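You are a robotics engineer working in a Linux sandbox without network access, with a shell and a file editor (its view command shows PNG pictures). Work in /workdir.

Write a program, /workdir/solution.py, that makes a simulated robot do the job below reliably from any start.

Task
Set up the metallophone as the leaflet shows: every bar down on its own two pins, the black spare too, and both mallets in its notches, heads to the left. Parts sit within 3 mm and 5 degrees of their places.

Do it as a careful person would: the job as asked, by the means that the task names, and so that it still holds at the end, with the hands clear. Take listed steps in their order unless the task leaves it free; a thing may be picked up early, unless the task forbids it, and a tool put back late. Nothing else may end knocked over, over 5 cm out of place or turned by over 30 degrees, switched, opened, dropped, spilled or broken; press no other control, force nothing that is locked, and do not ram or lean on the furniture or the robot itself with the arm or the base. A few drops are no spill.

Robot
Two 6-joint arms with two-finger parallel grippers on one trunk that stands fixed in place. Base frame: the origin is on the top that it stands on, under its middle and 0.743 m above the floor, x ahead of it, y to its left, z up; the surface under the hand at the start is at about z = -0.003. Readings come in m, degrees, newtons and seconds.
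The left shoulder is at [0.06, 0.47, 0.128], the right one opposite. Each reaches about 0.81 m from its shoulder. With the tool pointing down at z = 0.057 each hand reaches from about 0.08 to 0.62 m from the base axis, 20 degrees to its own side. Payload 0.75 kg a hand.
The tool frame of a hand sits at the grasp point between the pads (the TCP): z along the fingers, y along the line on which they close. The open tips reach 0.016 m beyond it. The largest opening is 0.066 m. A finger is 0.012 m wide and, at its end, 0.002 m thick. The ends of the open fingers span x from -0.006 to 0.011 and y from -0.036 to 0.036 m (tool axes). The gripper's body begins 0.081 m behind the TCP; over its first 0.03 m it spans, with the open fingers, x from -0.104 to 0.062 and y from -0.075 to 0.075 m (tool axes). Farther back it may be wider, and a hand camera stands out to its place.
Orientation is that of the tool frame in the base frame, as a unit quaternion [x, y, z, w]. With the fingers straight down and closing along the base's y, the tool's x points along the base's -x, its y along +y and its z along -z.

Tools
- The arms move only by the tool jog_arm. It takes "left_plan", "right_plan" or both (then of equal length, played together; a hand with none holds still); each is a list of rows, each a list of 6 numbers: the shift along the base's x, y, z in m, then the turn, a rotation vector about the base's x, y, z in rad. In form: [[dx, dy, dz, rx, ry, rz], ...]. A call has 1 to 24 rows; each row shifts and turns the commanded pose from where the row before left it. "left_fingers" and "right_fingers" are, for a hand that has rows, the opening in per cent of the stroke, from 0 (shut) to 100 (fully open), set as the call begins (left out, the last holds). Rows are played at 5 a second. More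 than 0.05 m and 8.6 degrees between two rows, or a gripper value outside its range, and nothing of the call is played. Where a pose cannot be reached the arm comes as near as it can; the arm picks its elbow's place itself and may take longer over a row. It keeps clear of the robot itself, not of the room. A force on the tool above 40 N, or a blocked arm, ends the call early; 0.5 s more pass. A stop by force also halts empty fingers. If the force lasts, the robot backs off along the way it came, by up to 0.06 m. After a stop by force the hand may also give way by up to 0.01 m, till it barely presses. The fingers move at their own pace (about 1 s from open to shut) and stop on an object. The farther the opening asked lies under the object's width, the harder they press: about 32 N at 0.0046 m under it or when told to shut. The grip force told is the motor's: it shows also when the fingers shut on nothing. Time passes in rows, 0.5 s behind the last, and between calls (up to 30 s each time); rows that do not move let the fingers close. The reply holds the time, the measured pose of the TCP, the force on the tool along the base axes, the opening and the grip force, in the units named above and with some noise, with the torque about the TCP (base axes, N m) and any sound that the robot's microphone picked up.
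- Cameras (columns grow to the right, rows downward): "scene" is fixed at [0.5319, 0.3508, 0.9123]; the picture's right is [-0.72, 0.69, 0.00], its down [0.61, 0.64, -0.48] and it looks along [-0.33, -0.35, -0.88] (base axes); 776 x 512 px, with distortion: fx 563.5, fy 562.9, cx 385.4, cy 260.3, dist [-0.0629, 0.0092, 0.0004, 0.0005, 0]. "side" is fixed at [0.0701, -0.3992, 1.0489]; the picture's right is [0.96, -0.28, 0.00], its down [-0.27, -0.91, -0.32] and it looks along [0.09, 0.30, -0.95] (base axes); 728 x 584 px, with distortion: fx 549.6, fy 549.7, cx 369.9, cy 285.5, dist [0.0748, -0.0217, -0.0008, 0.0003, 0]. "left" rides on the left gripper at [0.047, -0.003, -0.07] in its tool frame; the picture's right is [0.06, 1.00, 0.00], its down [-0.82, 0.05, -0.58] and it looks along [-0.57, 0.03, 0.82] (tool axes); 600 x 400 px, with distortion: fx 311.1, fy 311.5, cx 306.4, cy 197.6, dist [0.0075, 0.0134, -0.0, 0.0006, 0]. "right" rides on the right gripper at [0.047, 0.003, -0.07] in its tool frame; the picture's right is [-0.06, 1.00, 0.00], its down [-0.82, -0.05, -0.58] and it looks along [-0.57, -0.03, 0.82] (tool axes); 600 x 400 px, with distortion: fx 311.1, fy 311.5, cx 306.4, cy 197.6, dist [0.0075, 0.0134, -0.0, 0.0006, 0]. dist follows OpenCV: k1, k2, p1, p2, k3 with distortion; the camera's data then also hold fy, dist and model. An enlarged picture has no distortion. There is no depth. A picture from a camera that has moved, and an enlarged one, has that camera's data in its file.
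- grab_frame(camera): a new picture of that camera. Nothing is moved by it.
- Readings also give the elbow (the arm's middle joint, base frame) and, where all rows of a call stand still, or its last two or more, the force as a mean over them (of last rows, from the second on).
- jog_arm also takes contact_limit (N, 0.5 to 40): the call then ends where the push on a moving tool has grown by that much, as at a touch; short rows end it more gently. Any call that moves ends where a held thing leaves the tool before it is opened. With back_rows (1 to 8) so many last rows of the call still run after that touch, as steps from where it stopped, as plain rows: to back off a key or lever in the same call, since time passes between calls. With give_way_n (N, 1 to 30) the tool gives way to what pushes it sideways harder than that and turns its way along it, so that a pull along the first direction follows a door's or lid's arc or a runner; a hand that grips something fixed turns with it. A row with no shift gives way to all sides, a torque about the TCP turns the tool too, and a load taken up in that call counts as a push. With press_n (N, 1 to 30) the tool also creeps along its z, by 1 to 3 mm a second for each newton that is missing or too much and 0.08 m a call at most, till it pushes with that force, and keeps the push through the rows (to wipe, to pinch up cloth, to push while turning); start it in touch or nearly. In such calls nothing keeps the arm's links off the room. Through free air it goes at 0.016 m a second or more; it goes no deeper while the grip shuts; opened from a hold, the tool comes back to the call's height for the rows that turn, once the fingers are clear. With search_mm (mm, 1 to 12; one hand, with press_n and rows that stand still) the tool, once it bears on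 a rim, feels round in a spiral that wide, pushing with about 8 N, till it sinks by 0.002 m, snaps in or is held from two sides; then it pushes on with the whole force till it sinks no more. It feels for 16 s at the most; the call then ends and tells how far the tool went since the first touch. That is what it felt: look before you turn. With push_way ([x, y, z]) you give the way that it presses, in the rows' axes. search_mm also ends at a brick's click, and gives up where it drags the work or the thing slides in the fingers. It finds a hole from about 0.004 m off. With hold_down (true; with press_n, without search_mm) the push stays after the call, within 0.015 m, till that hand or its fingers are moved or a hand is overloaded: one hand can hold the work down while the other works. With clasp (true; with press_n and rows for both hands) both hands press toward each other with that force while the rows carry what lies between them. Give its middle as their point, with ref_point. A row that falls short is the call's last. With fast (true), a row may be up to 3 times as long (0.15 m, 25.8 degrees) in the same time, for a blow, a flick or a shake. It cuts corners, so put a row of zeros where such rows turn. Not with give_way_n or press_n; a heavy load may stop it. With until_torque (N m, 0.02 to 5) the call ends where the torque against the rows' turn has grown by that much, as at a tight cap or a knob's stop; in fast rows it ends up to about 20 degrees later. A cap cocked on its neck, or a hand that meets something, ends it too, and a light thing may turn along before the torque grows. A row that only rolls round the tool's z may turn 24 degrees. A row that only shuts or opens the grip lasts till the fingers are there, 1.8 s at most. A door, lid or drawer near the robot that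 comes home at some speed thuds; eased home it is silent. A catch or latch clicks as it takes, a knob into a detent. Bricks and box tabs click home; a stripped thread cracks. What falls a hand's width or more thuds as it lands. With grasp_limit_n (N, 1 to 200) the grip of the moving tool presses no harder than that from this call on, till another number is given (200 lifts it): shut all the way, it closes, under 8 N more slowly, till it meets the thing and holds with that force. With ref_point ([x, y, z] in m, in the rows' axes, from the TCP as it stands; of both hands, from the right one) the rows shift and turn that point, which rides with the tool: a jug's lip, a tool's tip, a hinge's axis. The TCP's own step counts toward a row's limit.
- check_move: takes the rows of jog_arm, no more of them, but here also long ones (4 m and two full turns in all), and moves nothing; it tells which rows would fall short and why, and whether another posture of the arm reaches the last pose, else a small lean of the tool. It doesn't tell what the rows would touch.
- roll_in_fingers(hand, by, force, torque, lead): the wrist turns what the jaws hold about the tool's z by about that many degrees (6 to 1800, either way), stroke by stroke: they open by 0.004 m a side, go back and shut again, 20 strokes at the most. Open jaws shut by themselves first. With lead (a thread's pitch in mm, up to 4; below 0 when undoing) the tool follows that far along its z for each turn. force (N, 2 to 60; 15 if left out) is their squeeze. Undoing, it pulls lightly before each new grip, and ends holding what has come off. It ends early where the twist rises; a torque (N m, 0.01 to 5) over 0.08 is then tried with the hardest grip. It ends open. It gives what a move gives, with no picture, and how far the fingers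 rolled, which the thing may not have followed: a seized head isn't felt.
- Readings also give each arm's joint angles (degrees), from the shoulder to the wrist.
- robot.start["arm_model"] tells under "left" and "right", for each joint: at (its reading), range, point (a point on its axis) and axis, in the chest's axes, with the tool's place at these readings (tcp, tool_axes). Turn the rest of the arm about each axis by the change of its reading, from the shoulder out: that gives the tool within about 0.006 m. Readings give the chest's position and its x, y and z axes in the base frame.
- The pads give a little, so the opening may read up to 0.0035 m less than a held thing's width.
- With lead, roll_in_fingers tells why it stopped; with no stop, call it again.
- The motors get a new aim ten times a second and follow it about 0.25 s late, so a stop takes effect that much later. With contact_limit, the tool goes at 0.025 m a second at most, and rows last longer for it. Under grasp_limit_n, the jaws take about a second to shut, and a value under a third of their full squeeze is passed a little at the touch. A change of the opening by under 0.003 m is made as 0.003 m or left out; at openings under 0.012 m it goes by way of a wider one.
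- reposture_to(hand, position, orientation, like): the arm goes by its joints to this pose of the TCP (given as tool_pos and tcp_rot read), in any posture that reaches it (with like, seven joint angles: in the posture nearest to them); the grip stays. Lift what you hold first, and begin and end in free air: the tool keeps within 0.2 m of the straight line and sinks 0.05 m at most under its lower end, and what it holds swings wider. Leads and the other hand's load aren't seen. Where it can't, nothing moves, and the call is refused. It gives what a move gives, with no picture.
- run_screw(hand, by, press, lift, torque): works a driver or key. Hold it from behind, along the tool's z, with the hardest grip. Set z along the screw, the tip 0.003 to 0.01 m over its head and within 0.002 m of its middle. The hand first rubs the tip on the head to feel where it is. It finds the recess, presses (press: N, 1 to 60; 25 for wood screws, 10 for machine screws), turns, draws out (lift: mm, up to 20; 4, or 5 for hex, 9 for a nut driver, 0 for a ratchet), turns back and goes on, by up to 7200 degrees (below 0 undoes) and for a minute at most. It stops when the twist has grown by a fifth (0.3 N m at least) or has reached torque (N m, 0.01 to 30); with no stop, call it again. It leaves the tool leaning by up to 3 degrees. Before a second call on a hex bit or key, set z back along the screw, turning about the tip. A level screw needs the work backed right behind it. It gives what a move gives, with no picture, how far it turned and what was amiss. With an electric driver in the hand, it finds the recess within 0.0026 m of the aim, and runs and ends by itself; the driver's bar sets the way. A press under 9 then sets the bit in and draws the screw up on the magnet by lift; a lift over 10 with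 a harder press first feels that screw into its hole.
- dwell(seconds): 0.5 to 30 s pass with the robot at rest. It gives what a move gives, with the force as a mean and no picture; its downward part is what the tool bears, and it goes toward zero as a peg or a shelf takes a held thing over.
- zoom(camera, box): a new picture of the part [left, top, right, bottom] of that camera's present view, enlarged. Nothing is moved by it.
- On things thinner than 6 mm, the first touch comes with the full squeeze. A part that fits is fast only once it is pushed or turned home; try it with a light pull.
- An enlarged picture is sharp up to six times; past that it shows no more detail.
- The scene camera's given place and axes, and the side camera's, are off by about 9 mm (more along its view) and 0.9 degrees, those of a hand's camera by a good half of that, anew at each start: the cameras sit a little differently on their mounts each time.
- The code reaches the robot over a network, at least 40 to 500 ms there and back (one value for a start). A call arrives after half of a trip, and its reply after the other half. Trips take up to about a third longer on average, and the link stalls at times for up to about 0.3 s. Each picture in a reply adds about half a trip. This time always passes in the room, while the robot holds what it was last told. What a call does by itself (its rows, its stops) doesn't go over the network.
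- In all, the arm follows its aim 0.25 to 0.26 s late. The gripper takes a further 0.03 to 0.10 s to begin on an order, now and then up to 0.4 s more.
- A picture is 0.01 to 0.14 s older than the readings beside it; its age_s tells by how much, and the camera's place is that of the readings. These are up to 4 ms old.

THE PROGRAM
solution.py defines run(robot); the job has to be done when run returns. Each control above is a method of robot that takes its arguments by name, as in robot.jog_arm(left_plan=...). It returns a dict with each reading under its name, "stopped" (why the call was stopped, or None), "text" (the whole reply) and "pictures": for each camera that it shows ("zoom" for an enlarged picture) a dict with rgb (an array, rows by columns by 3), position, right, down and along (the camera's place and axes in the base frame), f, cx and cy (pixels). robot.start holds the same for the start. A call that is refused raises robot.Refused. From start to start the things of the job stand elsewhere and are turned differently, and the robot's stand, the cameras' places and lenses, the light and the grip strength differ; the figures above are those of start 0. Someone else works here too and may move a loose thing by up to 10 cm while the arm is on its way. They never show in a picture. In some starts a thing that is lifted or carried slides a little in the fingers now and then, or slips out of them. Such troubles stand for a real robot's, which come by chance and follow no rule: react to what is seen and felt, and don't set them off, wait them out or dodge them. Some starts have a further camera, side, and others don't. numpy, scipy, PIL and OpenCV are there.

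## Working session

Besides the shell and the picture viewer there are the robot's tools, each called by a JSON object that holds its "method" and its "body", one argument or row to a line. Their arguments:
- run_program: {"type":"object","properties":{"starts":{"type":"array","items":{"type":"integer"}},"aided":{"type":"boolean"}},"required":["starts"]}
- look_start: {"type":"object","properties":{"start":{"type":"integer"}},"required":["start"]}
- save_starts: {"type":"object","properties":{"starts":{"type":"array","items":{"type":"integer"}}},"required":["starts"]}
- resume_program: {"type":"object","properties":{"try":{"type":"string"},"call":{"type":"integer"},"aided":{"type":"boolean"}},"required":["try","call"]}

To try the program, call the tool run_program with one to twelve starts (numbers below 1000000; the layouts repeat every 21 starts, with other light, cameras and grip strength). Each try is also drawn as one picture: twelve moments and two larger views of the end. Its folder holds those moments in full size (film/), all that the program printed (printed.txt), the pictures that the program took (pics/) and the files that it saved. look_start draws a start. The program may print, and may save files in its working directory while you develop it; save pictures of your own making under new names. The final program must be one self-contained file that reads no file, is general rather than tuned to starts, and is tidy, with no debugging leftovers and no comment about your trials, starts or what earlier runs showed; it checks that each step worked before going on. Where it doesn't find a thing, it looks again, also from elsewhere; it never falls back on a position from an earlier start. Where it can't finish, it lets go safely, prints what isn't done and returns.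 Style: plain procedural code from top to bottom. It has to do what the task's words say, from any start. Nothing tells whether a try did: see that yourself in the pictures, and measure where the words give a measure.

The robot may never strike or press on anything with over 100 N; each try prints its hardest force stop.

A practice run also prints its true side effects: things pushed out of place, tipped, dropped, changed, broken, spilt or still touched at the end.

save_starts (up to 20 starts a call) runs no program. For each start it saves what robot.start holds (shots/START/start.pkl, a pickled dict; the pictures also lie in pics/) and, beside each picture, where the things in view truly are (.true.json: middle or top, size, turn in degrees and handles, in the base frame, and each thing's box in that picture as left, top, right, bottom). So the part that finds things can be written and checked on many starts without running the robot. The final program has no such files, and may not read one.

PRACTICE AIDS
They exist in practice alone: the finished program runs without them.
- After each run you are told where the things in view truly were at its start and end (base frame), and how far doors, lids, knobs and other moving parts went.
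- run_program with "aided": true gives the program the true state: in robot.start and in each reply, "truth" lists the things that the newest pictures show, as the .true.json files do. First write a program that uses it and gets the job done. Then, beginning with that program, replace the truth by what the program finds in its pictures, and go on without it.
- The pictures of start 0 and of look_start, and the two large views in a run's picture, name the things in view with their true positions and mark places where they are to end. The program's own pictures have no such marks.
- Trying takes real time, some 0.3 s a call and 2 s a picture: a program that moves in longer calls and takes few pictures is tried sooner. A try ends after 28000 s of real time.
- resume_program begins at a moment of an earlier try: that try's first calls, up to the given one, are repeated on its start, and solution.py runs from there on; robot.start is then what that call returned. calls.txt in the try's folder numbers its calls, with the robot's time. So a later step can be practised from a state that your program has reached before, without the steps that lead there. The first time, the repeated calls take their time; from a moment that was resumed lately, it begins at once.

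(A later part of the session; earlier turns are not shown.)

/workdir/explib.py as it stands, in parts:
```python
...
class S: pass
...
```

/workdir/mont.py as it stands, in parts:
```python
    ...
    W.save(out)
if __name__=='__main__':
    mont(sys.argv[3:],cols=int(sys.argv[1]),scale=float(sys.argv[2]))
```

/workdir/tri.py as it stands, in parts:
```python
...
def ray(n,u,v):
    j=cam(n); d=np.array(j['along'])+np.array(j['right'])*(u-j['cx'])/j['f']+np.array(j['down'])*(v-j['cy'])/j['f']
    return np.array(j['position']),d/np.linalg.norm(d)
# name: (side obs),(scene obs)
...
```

```bash
mkdir -p /workdir/src; cd /workdir; cat > src/a_head.py <<'E'
"""Sets up the metallophone: the spare bar, the bars from long to short, then the two mallets."""
from types import SimpleNamespace

import cv2
import numpy as np
from scipy.spatial.transform import Rotation

MM = 0.001
DEG = np.pi / 180
UP = np.array([0.0, 0.0, 1.0])


# ---------------------------------------------------------------- poses

def pose(position=(0, 0, 0), rotation=None):
    T = np.eye(4)
    T[:3, 3] = position
    if rotation is not None:
        T[:3, :3] = rotation
    return T


def turn(vector):
    return Rotation.from_rotvec(vector).as_matrix()


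def turn_of(R):
    return Rotation.from_matrix(R[:3, :3]).as_rotvec()


def flat(x, y, z, yaw=0.0):
    return pose((x, y, z), turn(UP * yaw))


def inv(T):
    return pose(-T[:3, :3].T @ T[:3, 3], T[:3, :3].T)


def moved(T, points):
    return np.asarray(points) @ T[:3, :3].T + T[:3, 3]


def shifted(T, shift):
    return pose(T[:3, 3] + shift, T[:3, :3])


def yaw_of(T):
    return np.arctan2(T[1, 0], T[0, 0])


def wrap(angle):
    return (angle + np.pi) % (2 * np.pi) - np.pi


def unit(v):
    return v / (np.linalg.norm(v, axis=-1, keepdims=True) + 1e-12)


def norm(v):
    return np.linalg.norm(v, axis=-1)


def twist(d):
    """The pose change for six numbers: a shift and a rotation vector."""
    return pose(d[:3], turn(d[3:]))


def twist_of(T):
    return np.r_[T[:3, 3], turn_of(T)]


def carry(T):
    """The matrix that takes a twist given in the axes of T to the axes that T is given in."""
    A = np.zeros((6, 6))
    A[:3, :3] = A[3:, 3:] = T[:3, :3]
    A[:3, 3:] = np.cross(T[:3, 3], T[:3, :3].T).T
    return A


def doubt(shift, tilt, about=None):
    """Covariance of a pose: shifts in mm and turns in degrees, along and about the axes of a pose."""
    sigma = np.r_[np.ones(3) * shift * MM, np.ones(3) * tilt * DEG]
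    A = np.eye(6) if about is None else carry(about)
    return A @ np.diag(sigma ** 2) @ A.T
E
cat > src/b_model.py <<'E'


# ---------------------------------------------------------------- shapes of the things

COLOURS = {'red': (175, 35, 38), 'orange': (215, 105, 35), 'yellow': (205, 165, 35), 'green': (45, 125, 50),
           'teal': (35, 135, 135), 'blue': (35, 65, 150), 'purple': (95, 45, 135), 'black': (38, 38, 38),
           'wood': (165, 120, 75), 'felt': (95, 35, 36), 'pin': (24, 24, 24), 'table': (195, 185, 160),
           'ball': (30, 70, 150), 'stick': (205, 160, 105)}
SCALE = ['red', 'orange', 'yellow', 'green', 'teal', 'blue', 'purple']
G = dict(pitch=27, mid=27, node=0.276, felt=43, feltw=10, feltt=3, pinr=2.5, pinh=15, pint=4, pine=1.25, rail=181,
         sx=112.5, sy=104.5, sz=23, bw=12, bl=20, board=10, hole=3.6, barw=20, bart=5, n0=-75, n1=85, ny=-88.5, ng=16,
         nw=9, nt=10, nz=25, ntop=32, nl=57, railw=12, ball=11, stick=3.5, mlen=244, L0=172, dL=6.5, bx=190, by=118)


def solid(kind, centre, half, colour, trust=1.0, slant=0.0, taper=1.0):
    """A box, an upright rod, a lying stick, a ball or a hole; sizes in mm."""
    A = np.diag(np.asarray(half, float) * MM)
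    A[1, 0] = slant * A[0, 0]
    if kind == 'stick':
        kind, A = 'rod', A[:, [1, 2, 0]]
    return SimpleNamespace(kind=kind, c=np.asarray(centre, float) * MM, A=A, colour=colour, trust=trust, taper=taper)


def placed(shape, T):
    return [SimpleNamespace(**{**vars(s), 'c': moved(T, s.c), 'A': T[:3, :3] @ s.A}) for s in shape]


def bar_shape(colour, length):
    """A bar about its middle: x across it, y along it, the letter on top."""
    holes = [solid('hole', (0, side * G['node'] * length, G['bart']/2), (G['hole'], G['hole'], G['bart']), colour) for side in (-1, 1)]
    return [solid('box', (0, 0, 0), (G['barw']/2, length / 2, G['bart']/2), colour)] + holes


def pin_shape(x, y, z):
    h=G['pinh']-G['pint']; r=G['pinr']
    return [solid('rod', (x, y, z + h/2), (r, r, h/2), 'pin'),
            solid('rod', (x, y, z + h+G['pint']/2), (r, r, G['pint']/2), 'pin', taper=G['pine']/r)]


def notch_shape(x, y, floor):
    top = G['ntop'] - G['board'] + floor; z=G['nz']-G['board']+floor
    parts = [solid('box', (x, y, (floor+z)/2), (G['nt']/2, G['nl']/2, (z-floor)/2), 'wood', 0.5)]
    a=G['ng']+G['nw']/2; b=G['nl']/2
    for mid, half in ((0, G['ng']-G['nw']/2), (-(a+b)/2, (b-a)/2), ((a+b)/2, (b-a)/2)):
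        parts.append(solid('box', (x, y + mid, (z+top)/2), (G['nt']/2, half, (top-z)/2), 'wood', 0.5))
    return parts


def frame_shape():
    """The frame over the middle of its foot: x from the long bars to the short ones, y away from the player."""
    parts = [solid('box', (0, 0, G['board']/2), (G['bx'], G['by'], G['board']/2), 'wood', 0.4)]
    f=G['felt']; t=G['feltt']
    for side in (-1, 1):
        y, slant = G['mid'] + side * G['node'] * (G['L0']-6*G['dL']), -side * G['node'] * G['dL'] / G['pitch']
        parts.append(solid('box', (0, y, (f-t+G['board'])/2), (G['rail'], G['railw']/2, (f-t-G['board'])/2), 'wood', 0, slant))
        parts.append(solid('box', (0, y, f-t/2), (G['rail'], G['feltw']/2, t/2), 'felt', 1, slant))
        for x in G['pitch'] * np.arange(-6, 7):
            parts += pin_shape(x, y + slant * x, f)
        parts.append(solid('box', (side * 176, G['mid'], 24), (5, 36.7 - side * 11.7, 14), 'wood', 0))
        x = G['sx'] + side * G['node'] * 114
        parts.append(solid('box', (x, G['sy'], (G['sz']+G['board'])/2), (G['bw']/2, G['bl']/2, (G['sz']-G['board'])/2), 'felt', 0.7))
        parts += pin_shape(x, G['sy'], G['sz'])
    return parts + notch_shape(G['n0'], G['ny'], G['board']) + notch_shape(G['n1'], G['ny'], G['board'])


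def mallet_shape():
    """A mallet about the middle of its head, the stick along x."""
    r=G['ball']; e=G['mlen']-r
    return [solid('ball', (0, 0, 0), (r, r, r), 'ball'), solid('stick', ((e+r)/2, 0, 0), ((e-r)/2, G['stick'], G['stick']), 'stick')]
E
cat > src/c_track.py <<'E'


# ---------------------------------------------------------------- fitting shapes to a picture

OPPONENT = np.array([[0.2, 0.2, 0.2], [0.707, -0.707, 0.0], [0.408, 0.408, -0.816]], np.float32)
BOX_EDGES = np.array([np.roll([[[0, 0, 1], [a, 0, 0], [0, b, 0]]], k, axis=2)[0]
                      for k in range(3) for a in (-1, 1) for b in (-1, 1)], float)


def tone(rgb):
    """Brightness and two hue axes; differences of these don't depend on exposure or colour cast."""
    return np.log(np.asarray(rgb, np.float32) + 14) @ OPPONENT.T


def view_of(picture):
    R = np.array([picture['right'], picture['down'], picture['along']]).T
    rgb = np.asarray(picture['rgb'])
    return SimpleNamespace(T=pose(picture['position'], Rotation.from_matrix(R).as_matrix()), rgb=rgb, tone=tone(rgb),
                           f=np.array([picture['f'], picture.get('fy', picture['f'])]),
                           centre=np.array([picture['cx'], picture['cy']]),
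                           dist=np.array(picture.get('dist', np.zeros(5))), size=np.array(rgb.shape[1::-1]),
                           hidden=np.zeros(rgb.shape[:2], np.uint8))


def project(view, points):
    """Pixels of points given in the camera's axes."""
    depth = np.maximum(points[..., 2], 0.005)
    x, y = np.clip(points[..., 0] / depth, -2, 2), np.clip(points[..., 1] / depth, -2, 2)
    k1, k2, p1, p2, k3 = view.dist
    r2 = np.minimum(x * x + y * y, 2.0)
    gain = 1 + r2 * (k1 + r2 * (k2 + r2 * k3))
    bent = [x * gain + 2 * p1 * x * y + p2 * (r2 + 2 * x * x), y * gain + p1 * (r2 + 2 * y * y) + 2 * p2 * x * y]
    return np.stack(bent, -1) * view.f + view.centre


def sample(image, pixels):
    """An image's values at an array of pixels with two or more dimensions."""
    grid = pixels.reshape(pixels.shape[0], -1, 2).astype(np.float32)
    values = cv2.remap(image, grid, None, cv2.INTER_LINEAR, borderMode=cv2.BORDER_REPLICATE)
    return values.reshape(pixels.shape[:-1] + image.shape[2:])


def in_sight(view, pixels, margin=3):
    inside = np.all((pixels > margin) & (pixels < view.size - 1 - margin), -1)
    at = np.clip(np.round(pixels), 0, view.size - 1).astype(int)
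    return inside & (view.hidden[at[..., 1], at[..., 0]] == 0)


def outline(s):
    """The edges of a solid given in the camera's axes: rows of start, end, outward way, and whether it is a crease."""
    if s.kind == 'box':
        along, one, two = (BOX_EDGES[:, k] @ s.A.T for k in range(3))
        middle = s.c + one + two
        normals = [unit(BOX_EDGES[:, k] @ np.linalg.inv(s.A)) for k in (1, 2)]
        front = [np.sum(n * unit(middle), 1) < -0.02 for n in normals]
        out = np.where(front[0][:, None], two, one)
        keep = front[0] | front[1]
        return (middle - along)[keep], (middle + along)[keep], unit(out)[keep], (front[0] & front[1])[keep]
    radius, axis = norm(s.A[:, 0]), s.A[:, 2]
    if s.kind == 'rod':
        across = unit(np.cross(axis, s.c))
        out = np.array([across, -across])
        return s.c - axis + out * radius, s.c + axis + out * radius * s.taper, out, np.zeros(2, bool)
    if s.kind == 'ball':
        a = unit(np.cross(s.c, [0.3, 1, 0]))
        b = unit(np.cross(s.c, a))
        radius /= np.sqrt(max(1 - (radius / norm(s.c)) ** 2, 0.1))
    else:
        a, b = unit(s.A[:, 0]), unit(s.A[:, 1])
    angle = np.linspace(0, 2 * np.pi, 17)[:, None]
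    ring = np.cos(angle) * a + np.sin(angle) * b
    out = unit(ring[1:] + ring[:-1]) * (1 if s.kind == 'ball' else -1)
    ring = s.c + ring * radius * 1.015
    return ring[:-1], ring[1:], out, np.zeros(16, bool)


def first_hit(solids, rays, skip):
    """For rays from the camera: the solid that each meets first (-1 for none), and at what multiple of its length."""
    best, which = np.full(len(rays), np.inf), np.full(len(rays), -1)
    for k, s in enumerate(solids):
        if s.kind == 'hole':
            continue
        B = np.linalg.inv(s.A * ([0.85, 0.85, 1] if s.kind == 'rod' else 0.8 if s.kind == 'ball' else 1))
        origin, way = -B @ s.c, rays @ B.T + 1e-12
        a, b = (-1 - origin) / way, (1 - origin) / way
        near, far = np.minimum(a, b).max(1), np.maximum(a, b).min(1)
        hit = (near < far) & (near > 0) & (near < best) & (skip != k)
        for hole in solids[k + 1:k + 3]:
            if hole.kind == 'hole':
                hit[hit] = norm(rays[hit] * near[hit, None] - hole.c) > norm(hole.A[:, 0])
        best[hit], which[hit] = near[hit], k
    return which, best


def edge_points(view, T, shape, others=(), spacing=5.0):
    """Points on the visible edges of a shape at T (camera's axes), with the change of tone expected across each."""
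    solids = placed(shape, T) + list(others)
    rows = []
    for k, s in enumerate(solids[:len(shape)]):
        if s.trust > 0 and not (s.kind == 'hole' and s.A[:, 2] @ s.c > 0):
            edges = outline(s)
            rows.append(np.c_[edges + (np.full(len(edges[0]), k),)])
    rows = np.concatenate(rows)
    start, end = rows[:, 0:3], rows[:, 3:6]
    span = norm(end - start) * view.f[0] / np.maximum((start[:, 2] + end[:, 2]) / 2, 0.06) / spacing
    count = np.clip(np.round(span), 1, 150).astype(int)
    index = np.repeat(np.arange(len(rows)), count)
    share = (np.arange(len(index)) - np.repeat(np.cumsum(count) - count, count) + 0.5) / count[index]
    points = start[index] + share[:, None] * (end - start)[index]
    pixels = project(view, points)
    keep = in_sight(view, pixels) & (points[:, 2] > 0.03)
    points, pixels, index = points[keep], pixels[keep], index[keep]
    along, out, crease, owner = unit(end - start)[index], rows[index, 6:9], rows[index, 9] > 0, rows[index, 10].astype(int)
    tangent = project(view, points + along * MM) - pixels
    normal = unit(tangent[:, ::-1] * [1, -1])
    normal *= np.sign(np.sum(normal * (project(view, points + out * MM) - pixels), 1) + 1e-12)[:, None]
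    step = np.c_[normal * points[:, 2:] / view.f * 1.5, np.zeros(len(points))]
    is_hole = np.array([s.kind == 'hole' for s in solids])[owner]
    skip = np.where(is_hole, np.where(np.array([s.kind == 'box' for s in solids])[owner - 1], owner - 1, owner - 2), owner)
    _, inner = first_hit(solids, points - step, skip)
    behind, outer = first_hit(solids, points + step, skip)
    tones = tone([COLOURS[s.colour] for s in solids] + [COLOURS['table']])
    change = tones[behind] - tones[owner]
    change[is_hole] = (tone(COLOURS['pin']) - tones[owner[is_hole]]) * [1, 0.5, 0.5]
    plain = crease | (norm(change) < 0.05)
    weight = np.array([s.trust for s in solids])[owner] * np.clip(span / count, 0.2, 1)[index]
    slack = 1 - 1.5 * MM / norm(points)
    keep = (inner > slack) & (outer > 1 - 4 * MM / norm(points)) & (norm(tangent) > 0.15 * view.f[0] * MM / points[:, 2])
    keep &= ~plain | (np.array([s.colour == 'wood' for s in solids])[owner])
    change[plain] = [1, 0, 0]
    return SimpleNamespace(points=points[keep], pixels=pixels[keep], normal=normal[keep], change=unit(change[keep]),
                           plain=plain[keep], weight=(weight * np.where(plain, 0.4, 1))[keep], owner=owner[keep])


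def agreement(steps, edges):
    """How well tone steps (points, ..., 3) match those expected at the edge points."""
    shape = (-1,) + (1,) * (steps.ndim - 2)
    along = np.sum(steps * edges.change.reshape(shape + (3,)), -1)
    along = np.where(edges.plain.reshape(shape), np.abs(along), np.maximum(along, 0))
    return along * along / (norm(steps) + 1e-6)


def find_edges(view, edges, reach):
    """For each edge point: how far along its normal the matching edge lies in the picture, and how clear it is."""
    offsets = np.arange(-reach - 2, reach + 2.01, 0.5)
    line = edges.pixels[:, None] + offsets[:, None] * edges.normal[:, None]
    side = edges.normal[:, None, ::-1] * [1, -1]
    profile = sum(sample(view.tone, line + k * side) for k in (-1.5, -0.5, 0.5, 1.5)) / 4
    steps = (profile[:, 6:] + profile[:, 5:-1] + profile[:, 4:-2] - profile[:, 2:-4] - profile[:, 1:-5] - profile[:, :-6]) / 3
    match, offsets = agreement(steps, edges), offsets[3:-3]
    peak = (match[:, 1:-1] >= match[:, 2:]) & (match[:, 1:-1] > match[:, :-2])
    merit = peak * np.sqrt(match[:, 1:-1]) * np.exp(-0.5 * (offsets[1:-1] / reach) ** 2)
    at, row = merit.argmax(1) + 1, np.arange(len(match))
    before, top, after = match[row, at - 1], match[row, at], match[row, at + 1]
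    fine = np.clip(0.25 * (before - after) / np.minimum(before - 2 * top + after, -1e-9), -0.25, 0.25)
    return offsets[at] + fine, np.clip((top - 0.015) / 0.06, 0, 1) * (merit.max(1) > 0)


def edge_slopes(view, T, edges):
    """How far each edge point goes along its normal (pixels) for a twist of the shape in its own axes."""
    x, y, z = edges.points.T
    n = edges.normal * view.f
    pull = np.c_[n[:, 0] / z, n[:, 1] / z, -(n[:, 0] * x + n[:, 1] * y) / z ** 2] @ T[:3, :3]
    return np.c_[pull, np.cross(moved(inv(T), edges.points), pull)]


def search_pose(view, T, shape, cov, others):
    """Tries many poses around T, narrowing in on the one whose edges the picture supports best."""
    random = np.random.default_rng(0)
    edges = edge_points(view, T, shape, others, 7.0)
    if len(edges.points) < 8:
        return T
    use = random.permutation(len(edges.points))[:260]
    edges = SimpleNamespace(**{key: value[use] for key, value in vars(edges).items()})
    local, slopes = moved(inv(T), edges.points), edge_slopes(view, T, edges)
    pivot = carry(pose(local.mean(0)))
    back = np.linalg.inv(pivot)
    prior = back @ cov @ back.T
    slopes, local, middle = slopes @ pivot, local - local.mean(0), T @ pose(local.mean(0))
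    stiff = np.linalg.inv(prior)
    spread = np.sqrt(np.mean(np.sum(slopes @ prior * slopes, 1)))
    trials = random.multivariate_normal(np.zeros(6), prior * 1.5, 2500)
    trials[0] = 0
    blur = np.clip(spread / 4, 1.2, 5.0)
    while True:
        soft = cv2.GaussianBlur(view.tone, (0, 0), blur * 0.7)
        R = T[:3, :3] @ turn(trials[:, 3:])
        points = np.einsum('hij,nj->nhi', R, local, optimize=True) + moved(middle, trials[:, :3])
        pixels = project(view, points.astype(np.float32))
        step = edges.normal[:, None] * blur
        match = agreement(sample(soft, pixels + step) - sample(soft, pixels - step), edges)
        match = np.where(in_sight(view, pixels, 0), match / (match + 0.1), 0.15)
        score = edges.weight @ match / edges.weight.sum() - 0.002 * np.sum(trials @ stiff * trials, 1)
        best = trials[np.argsort(-score)[:20]]
        if blur < 1.2:
            return middle @ twist(best[0]) @ inv(inv(T) @ middle)
        blur *= 0.7
        near = np.linalg.inv(slopes.T @ slopes / len(slopes) / (1.5 * blur) ** 2 + stiff * 4)
        trials = np.repeat(best, 35, 0) + random.multivariate_normal(np.zeros(6), near, 700)
        trials[:20] = best


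def fit_pose(view, T0, shape, cov, others=(), search=True):
    """Fits a shape expected at T0 (camera's axes) with covariance cov (its own axes) to the edges in a picture."""
    T = search_pose(view, T0, shape, cov, others) if search else T0
    stiff = np.linalg.inv(cov)
    for reach in (4.0, 3.0, 2.0, 2.0):
        edges = edge_points(view, T, shape, others)
        if len(edges.points) < 8:
            return SimpleNamespace(T=T0, cov=cov, support=0.0, count=0, off=0.0)
        gap, clear = find_edges(view, edges, reach)
        slopes, so_far, d = edge_slopes(view, T, edges), twist_of(inv(T0) @ T), np.zeros(6)
        for _ in range(4):
            weight = edges.weight * clear / (1 + ((gap - slopes @ d) / (0.3 * reach)) ** 2) ** 2
            know = (slopes.T * weight) @ slopes + stiff
            d = np.linalg.solve(know, (slopes.T * weight) @ gap - stiff @ so_far)
        T = T @ twist(d)
    good = clear * (np.abs(gap - slopes @ d) < 1.2)
    firm = edges.weight * ~edges.plain
    so_far = twist_of(inv(T0) @ T)
    return SimpleNamespace(T=T, cov=np.linalg.inv(know), support=firm @ good / (firm.sum() + 1e-9), count=firm @ good,
                           off=np.sqrt(so_far @ stiff @ so_far), edges=edges, good=good, gap=gap - slopes @ d)
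E
cat > dev.py <<'E'
import glob,json,sys,time,pickle,os
from PIL import Image
for f in sorted(glob.glob('/workdir/src/[a-y]_*.py')): exec(compile(open(f).read(),f,'exec'),globals())
np.set_printoptions(suppress=True,linewidth=170,precision=3)
def loadpic(p):
    p=p[:-4] if p.endswith('.png') else p
    j=json.load(open(p+'.json')); j['rgb']=np.array(Image.open(p+'.png').convert('RGB')); return j
def draw(view,fits,scale=2,gain=1.3,label=None):
    im=cv2.resize(np.clip(view.rgb*gain,0,255).astype(np.uint8),None,fx=scale,fy=scale,interpolation=cv2.INTER_CUBIC)
    cs,_=cv2.findContours(cv2.resize(view.hidden,None,fx=scale,fy=scale,interpolation=cv2.INTER_NEAREST),cv2.RETR_LIST,cv2.CHAIN_APPROX_NONE)
    cv2.drawContours(im,cs,-1,(90,90,255),1)
    for f in fits:
        if not hasattr(f,'edges'): continue
        for u,g,pl in zip(f.edges.pixels,f.good,f.edges.plain):
            c=((0,255,255) if pl else (0,255,0)) if g>0.4 else ((255,160,255) if pl else (255,0,0))
            cv2.circle(im,tuple(np.round(((u+0.5)*scale-0.5)*4).astype(int)),4,c,-1,cv2.LINE_AA,2)
    if label: cv2.putText(im,label,(4,14),0,0.5,(255,255,255),1,cv2.LINE_AA)
    return im
def sheet(ims,cols=2,out='/workdir/m0.png'):
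    h=max(i.shape[0] for i in ims);w=max(i.shape[1] for i in ims)
    W=np.zeros((h*((len(ims)+cols-1)//cols),w*cols,3),np.uint8)
    for k,i in enumerate(ims): W[(k//cols)*h:(k//cols)*h+i.shape[0],(k%cols)*w:(k%cols)*w+i.shape[1]]=i
    Image.fromarray(W).save(out)
E
cat > t1.py <<'E'
from dev import *
D='runs/006_start18/pics/'
F=flat(0.243,-0.021,-0.004,-88*DEG); sh=frame_shape()
ims=[]
for n in ['005_zoom','011_zoom','019_right','037_right','045_right','028_right']:
    v=view_of(loadpic(D+n)); T0=inv(v.T)@F
    if 'zoom' in n: cov=doubt(9,0.7,inv(T0))
    else: cov=doubt(5,2.5,inv(T0)@pose((0,-0.01,0.09)))
    t=time.time(); f=fit_pose(v,T0,sh,cov); 
    e=inv(v.T)@F@inv(f.T)
    print(n,round(time.time()-t,2),f.support,f.count,f.off,e[:3,3]*1000,turn_of(e)/DEG)
    ims.append(draw(v,[f],1.3,label=n))
sheet(ims)
E
python3 t1.py
```

```text
005_zoom 0.38 0.7505653460946916 512.407712766698 2.119301728416039 [  4.518   8.971 -14.382] [-0.327 -0.391  0.29 ]
011_zoom 0.31 0.8259840097493074 437.77564091962154 1.0413070378033717 [-1.486  5.12  -6.187] [ 0.111  0.338 -0.058]
019_right 0.23 0.7426127427411139 395.74413452381793 2.340907627575683 [-3.618  2.565  4.983] [ 1.111 -2.163 -2.884]
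037_right 0.24 0.5395352094772179 305.1709401075597 1.7426575583984798 [-0.342 -3.44   4.007] [-3.411  0.    -0.865]
045_right 0.24 0.5513869788880207 346.17194204040425 1.9267349449906626 [-7.696  1.973  3.847] [3.018 1.596 0.052]
028_right 0.26 0.5622110898609946 289.51673505086603 2.249226098480678 [-4.872  1.026  4.175] [ 1.452 -1.284 -3.239]
```

View /workdir/m0.png

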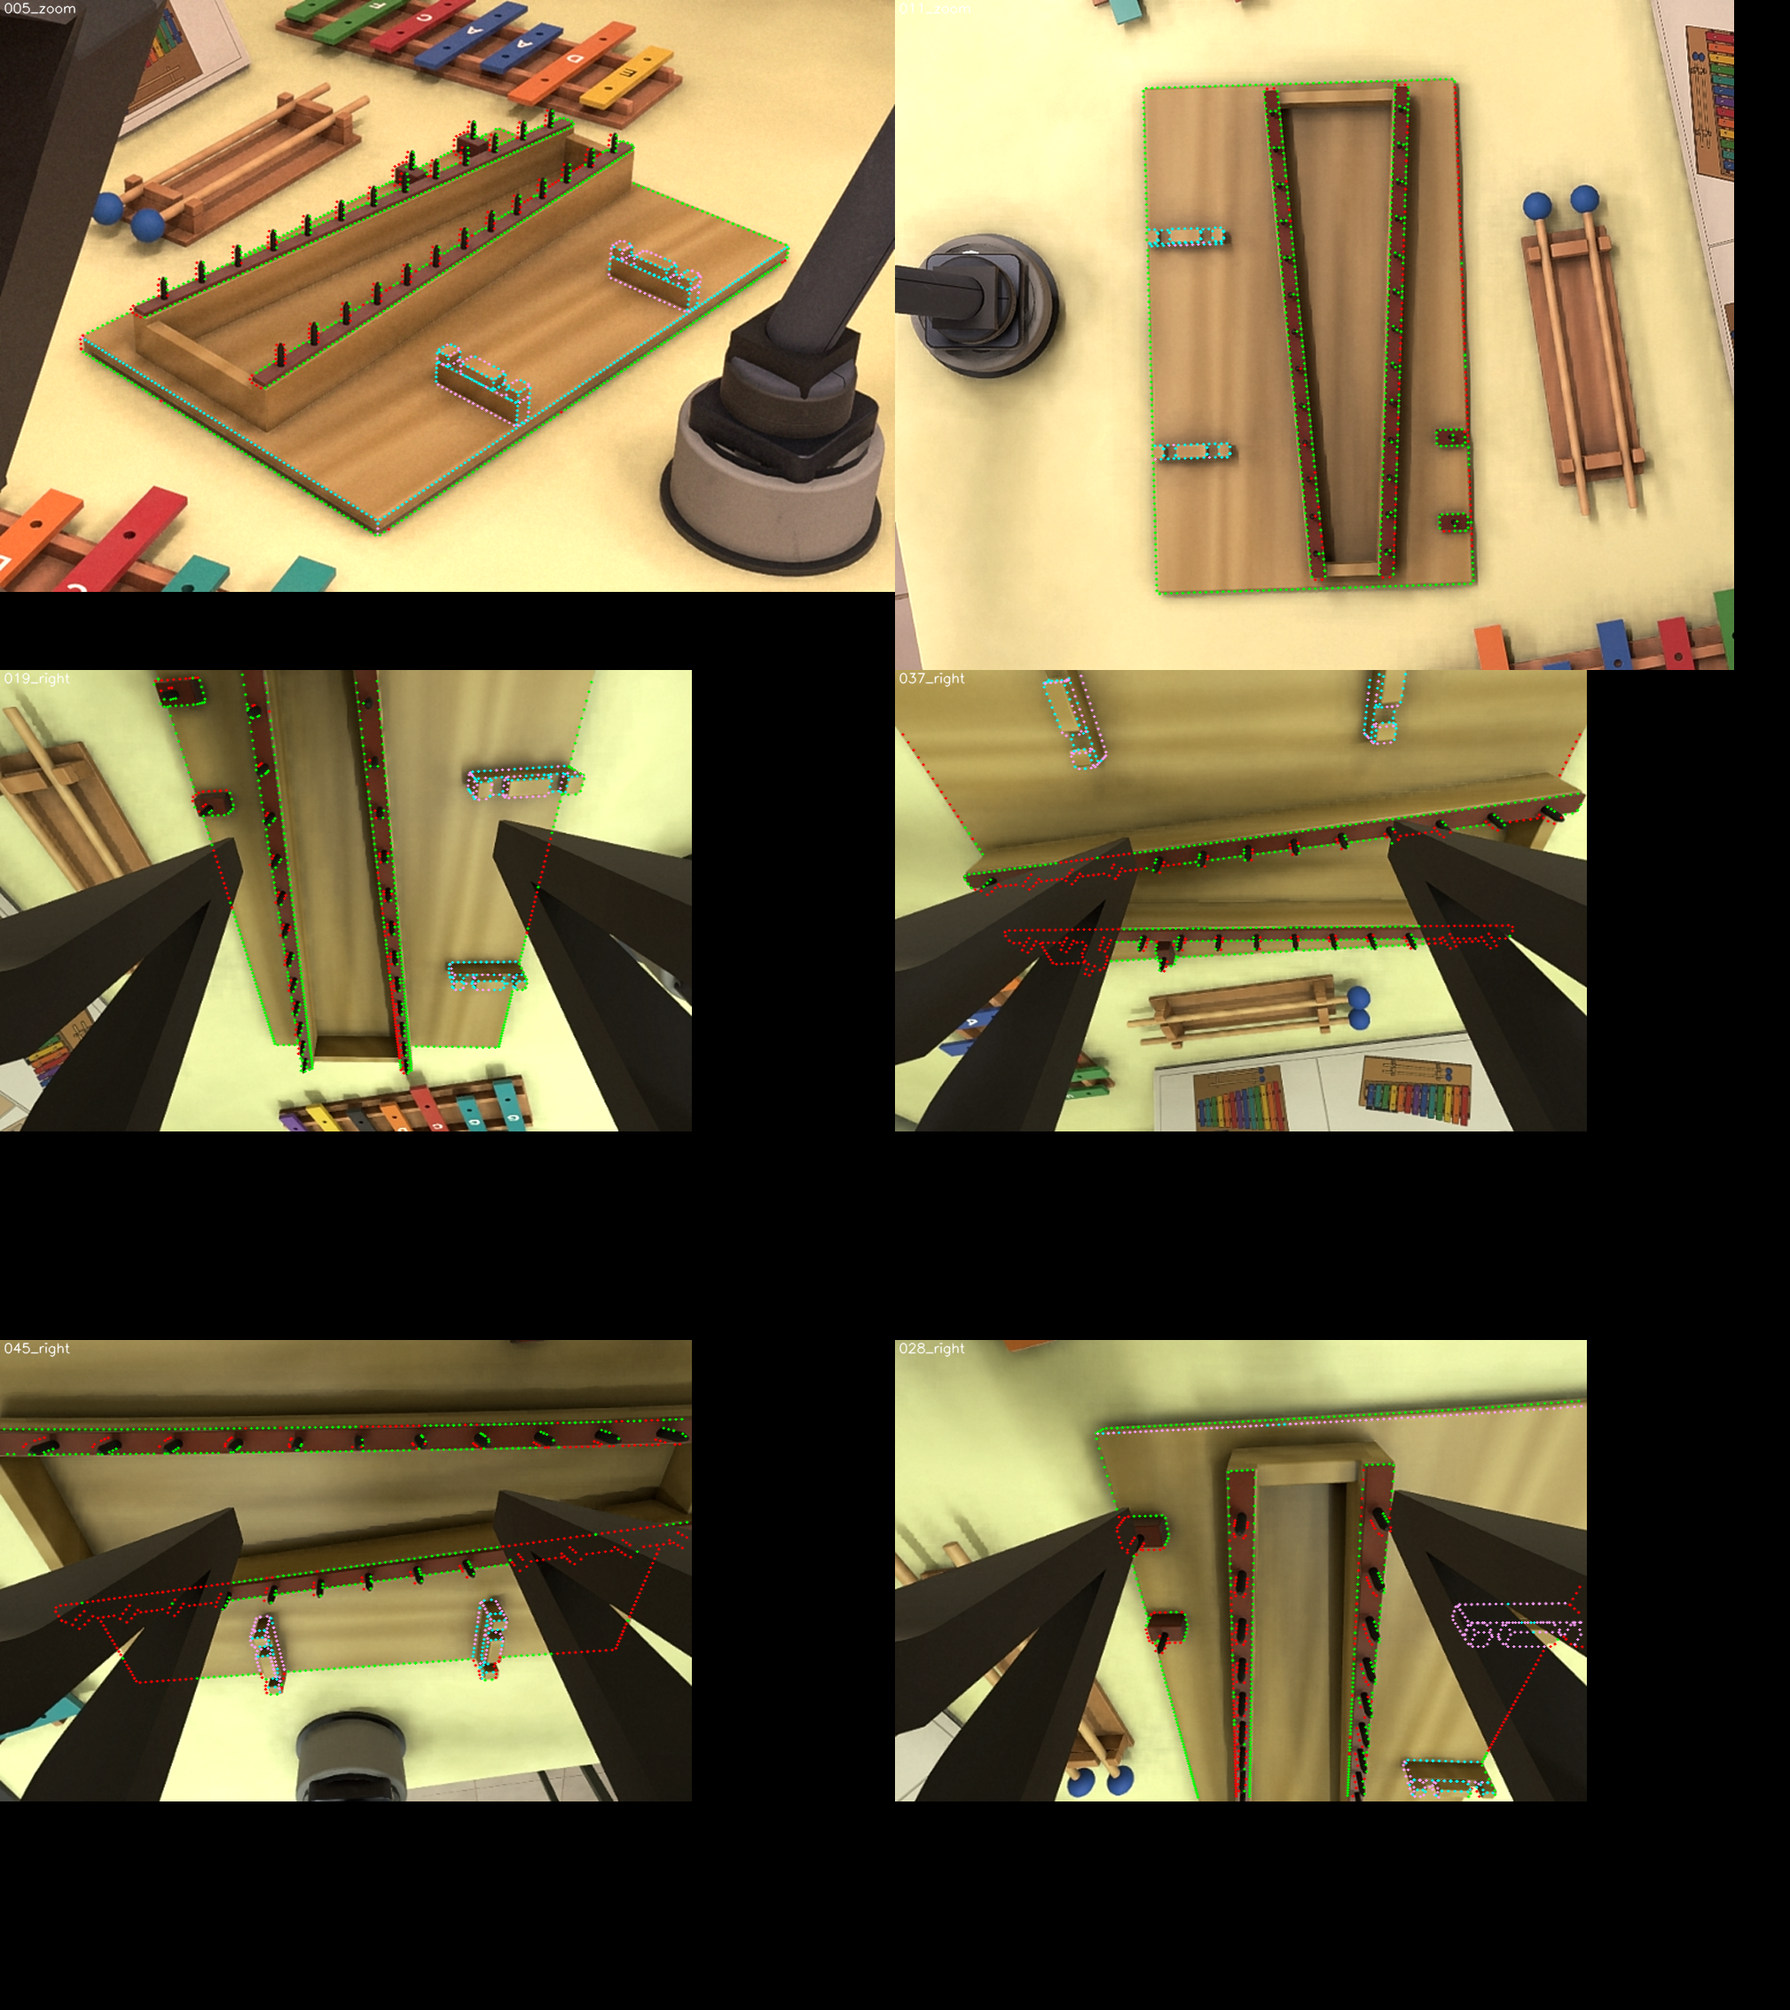

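```bash
cd /workdir; cat > ba.py <<'E'
from dev import *
def ba(items,mk,keys,its=6,reach=(3,3,2,2,2,2)):
    # items: dict(view,T,cov,T0,arg)
    for it in range(its):
        n=len(keys); H=np.eye(n)*1e-2; b=np.zeros(n); keep=[]
        for I in items:
            sh=mk(I.get('arg')); v=I['view']; T=I['T']
            e=edge_points(v,T,sh,I.get('others',()),3.0)
            gap,clear=find_edges(v,e,reach[it]*I.get('rs',1)); S=edge_slopes(v,T,e)
            loc=moved(inv(T),e.points)
            c=np.array([s.c for s in sh]);A=np.array([s.A for s in sh])
            u=np.einsum('nij,nj->ni',np.linalg.inv(A)[e.owner],loc-c[e.owner])
            P=np.zeros((len(u),n))
            for j,k in enumerate(keys):
                h=0.01 if abs(G[k])>1 else 1e-4
                G[k]+=h; s2=mk(I.get('arg')); G[k]-=h
                c2=np.array([s.c for s in s2]);A2=np.array([s.A for s in s2])
                P[:,j]=np.sum(S[:,:3]*(c2[e.owner]+np.einsum('nij,nj->ni',A2[e.owner],u)-loc),1)/h
            w=e.weight*clear/(1+(gap/(0.5*reach[it]*I.get('rs',1)))**2)
            st=np.linalg.inv(I['cov']); K=(S.T*w)@S+st; B=(S.T*w)@P; g=(S.T*w)@gap-st@twist_of(inv(I['T0'])@T)
            Ki=np.linalg.inv(K); H+=(P.T*w)@P-B.T@Ki@B; b+=(P.T*w)@gap-B.T@Ki@g; keep.append((Ki,B,g))
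            I['rms']=np.sqrt(w@gap**2/w.sum())
        d=np.linalg.solve(H,b)
        for k,x in zip(keys,d): G[k]+=x
        for I,(Ki,B,g) in zip(items,keep): I['T']=I['T']@twist(Ki@(g-B@d))
    sd=np.sqrt(np.diag(np.linalg.inv(H)))
    print(' '.join(f'{k}={G[k]:.4g}({s:.2g})' for k,s in zip(keys,sd))); print([round(I['rms'],2) for I in items])
if __name__=='__main__':
    G['pinr']=2.1; G['pine']=1.0
    items=[]
    for D,F,L in [('runs/006_start18/pics/',flat(0.243,-0.021,-0.004,-88*DEG),[('005_zoom',),('006_zoom','005'),('007_zoom','005'),('008_zoom','005'),('009_zoom','005'),('011_zoom',),('012_zoom','011'),('013_zoom','011'),('014_zoom','011'),('019_right',),('022_right',),('023_zoom','022'),('024_zoom','022'),('028_right',),('029_zoom','028'),('033_right',),('034_zoom','033'),('037_right',),('038_zoom','037')]),
      ('runs/005_start6/pics/',flat(0.2,-0.058,-0.007,-92*DEG),[('007_right',),('008_zoom','007'),('009_zoom','007'),('020_right',),('021_zoom','020')]),
      ('runs/003_start3/pics/',flat(0.244,0.012,-0.009,91*DEG),[('005_zoom',)])]:
        Ts={}
        for n,*ref in L:
            v=view_of(loadpic(D+n)); T0=inv(v.T)@F
            if 'right' in n or (ref and len(Ts) and v.T[2,3]<0.4):
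                dark=cv2.morphologyEx((v.rgb.max(2)<62).astype(np.uint8),cv2.MORPH_OPEN,np.ones((21,21)))
                v.hidden=cv2.dilate(dark,np.ones((11,11)))
            cov=doubt(9,0.7,inv(T0)) if v.T[2,3]>0.4 else doubt(5,2.5,inv(T0)@pose((0,-0.01,0.09)))
            if ref: T0=Ts[ref[0]]; cov=doubt(0.3,0.08,inv(T0))
            f=fit_pose(v,T0,frame_shape(),cov); Ts[n[:3]]=f.T
            print(n,round(f.support,2),round(f.count))
            items.append(dict(view=v,T=f.T,T0=T0,cov=cov*4))
    ba(items,lambda a:frame_shape(),['mid','node','felt','feltw','feltt','pinr','pinh','rail','sx','sy','sz','bw','bl','n0','n1','ny','ng','nw','nt','nz','ntop','nl','bx','by'])
    ims=[draw(I['view'],[fit_pose(I['view'],I['T'],frame_shape(),doubt(0.3,0.1),search=False)],1) for I in items]
    sheet([ims[k] for k in (1,3,11,12,14,16)],3)
E
python3 ba.py
```

```text
005_zoom 0.78 547
006_zoom 0.54 427
007_zoom 0.73 140
008_zoom 0.63 156
009_zoom 0.69 446
011_zoom 0.83 442
012_zoom 0.85 329
013_zoom 0.84 169
014_zoom 0.93 375
019_right 0.82 413
022_right 0.81 156
023_zoom 1.0 10
024_zoom 0.58 9
028_right 0.66 305
029_zoom 0.77 52
033_right 0.85 188
034_zoom 0.94 31
037_right 0.91 290
038_zoom 0.88 105
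007_right 0.77 284
008_zoom 0.59 84
009_zoom 0.78 280
020_right 0.76 386
021_zoom 0.69 223
005_zoom 0.77 495
mid=27.06(0.035) node=0.276(7.7e-05) felt=42.55(0.044) feltw=9.648(0.019) feltt=2.641(0.034) pinr=1.658(0.0082) pinh=14.66(0.093) rail=179.7(0.047) sx=112.1(0.041) sy=104(0.05) sz=22.45(0.075) bw=11.25(0.07) bl=19.21(0.075) n0=-74.91(0.048) n1=85.06(0.049) ny=-88.41(0.04) ng=15.65(0.022) nw=8.885(0.037) nt=9.642(0.034) nz=23.86(0.04) ntop=31.22(0.044) nl=56.45(0.057) bx=189.7(0.04) by=117.6(0.036)
[np.float64(0.36), np.float64(0.43), np.float64(0.51), np.float64(0.57), np.float64(0.34), np.float64(0.4), np.float64(0.4), np.float64(0.41), np.float64(0.44), np.float64(0.37), np.float64(0.36), np.float64(0.66), np.float64(0.62), np.float64(0.53), np.float64(0.44), np.float64(0.39), np.float64(0.17), np.float64(0.29), np.float64(0.48), np.float64(0.37), np.float64(0.59), np.float64(0.4), np.float64(0.41), np.float64(0.51), np.float64(0.37)]
```

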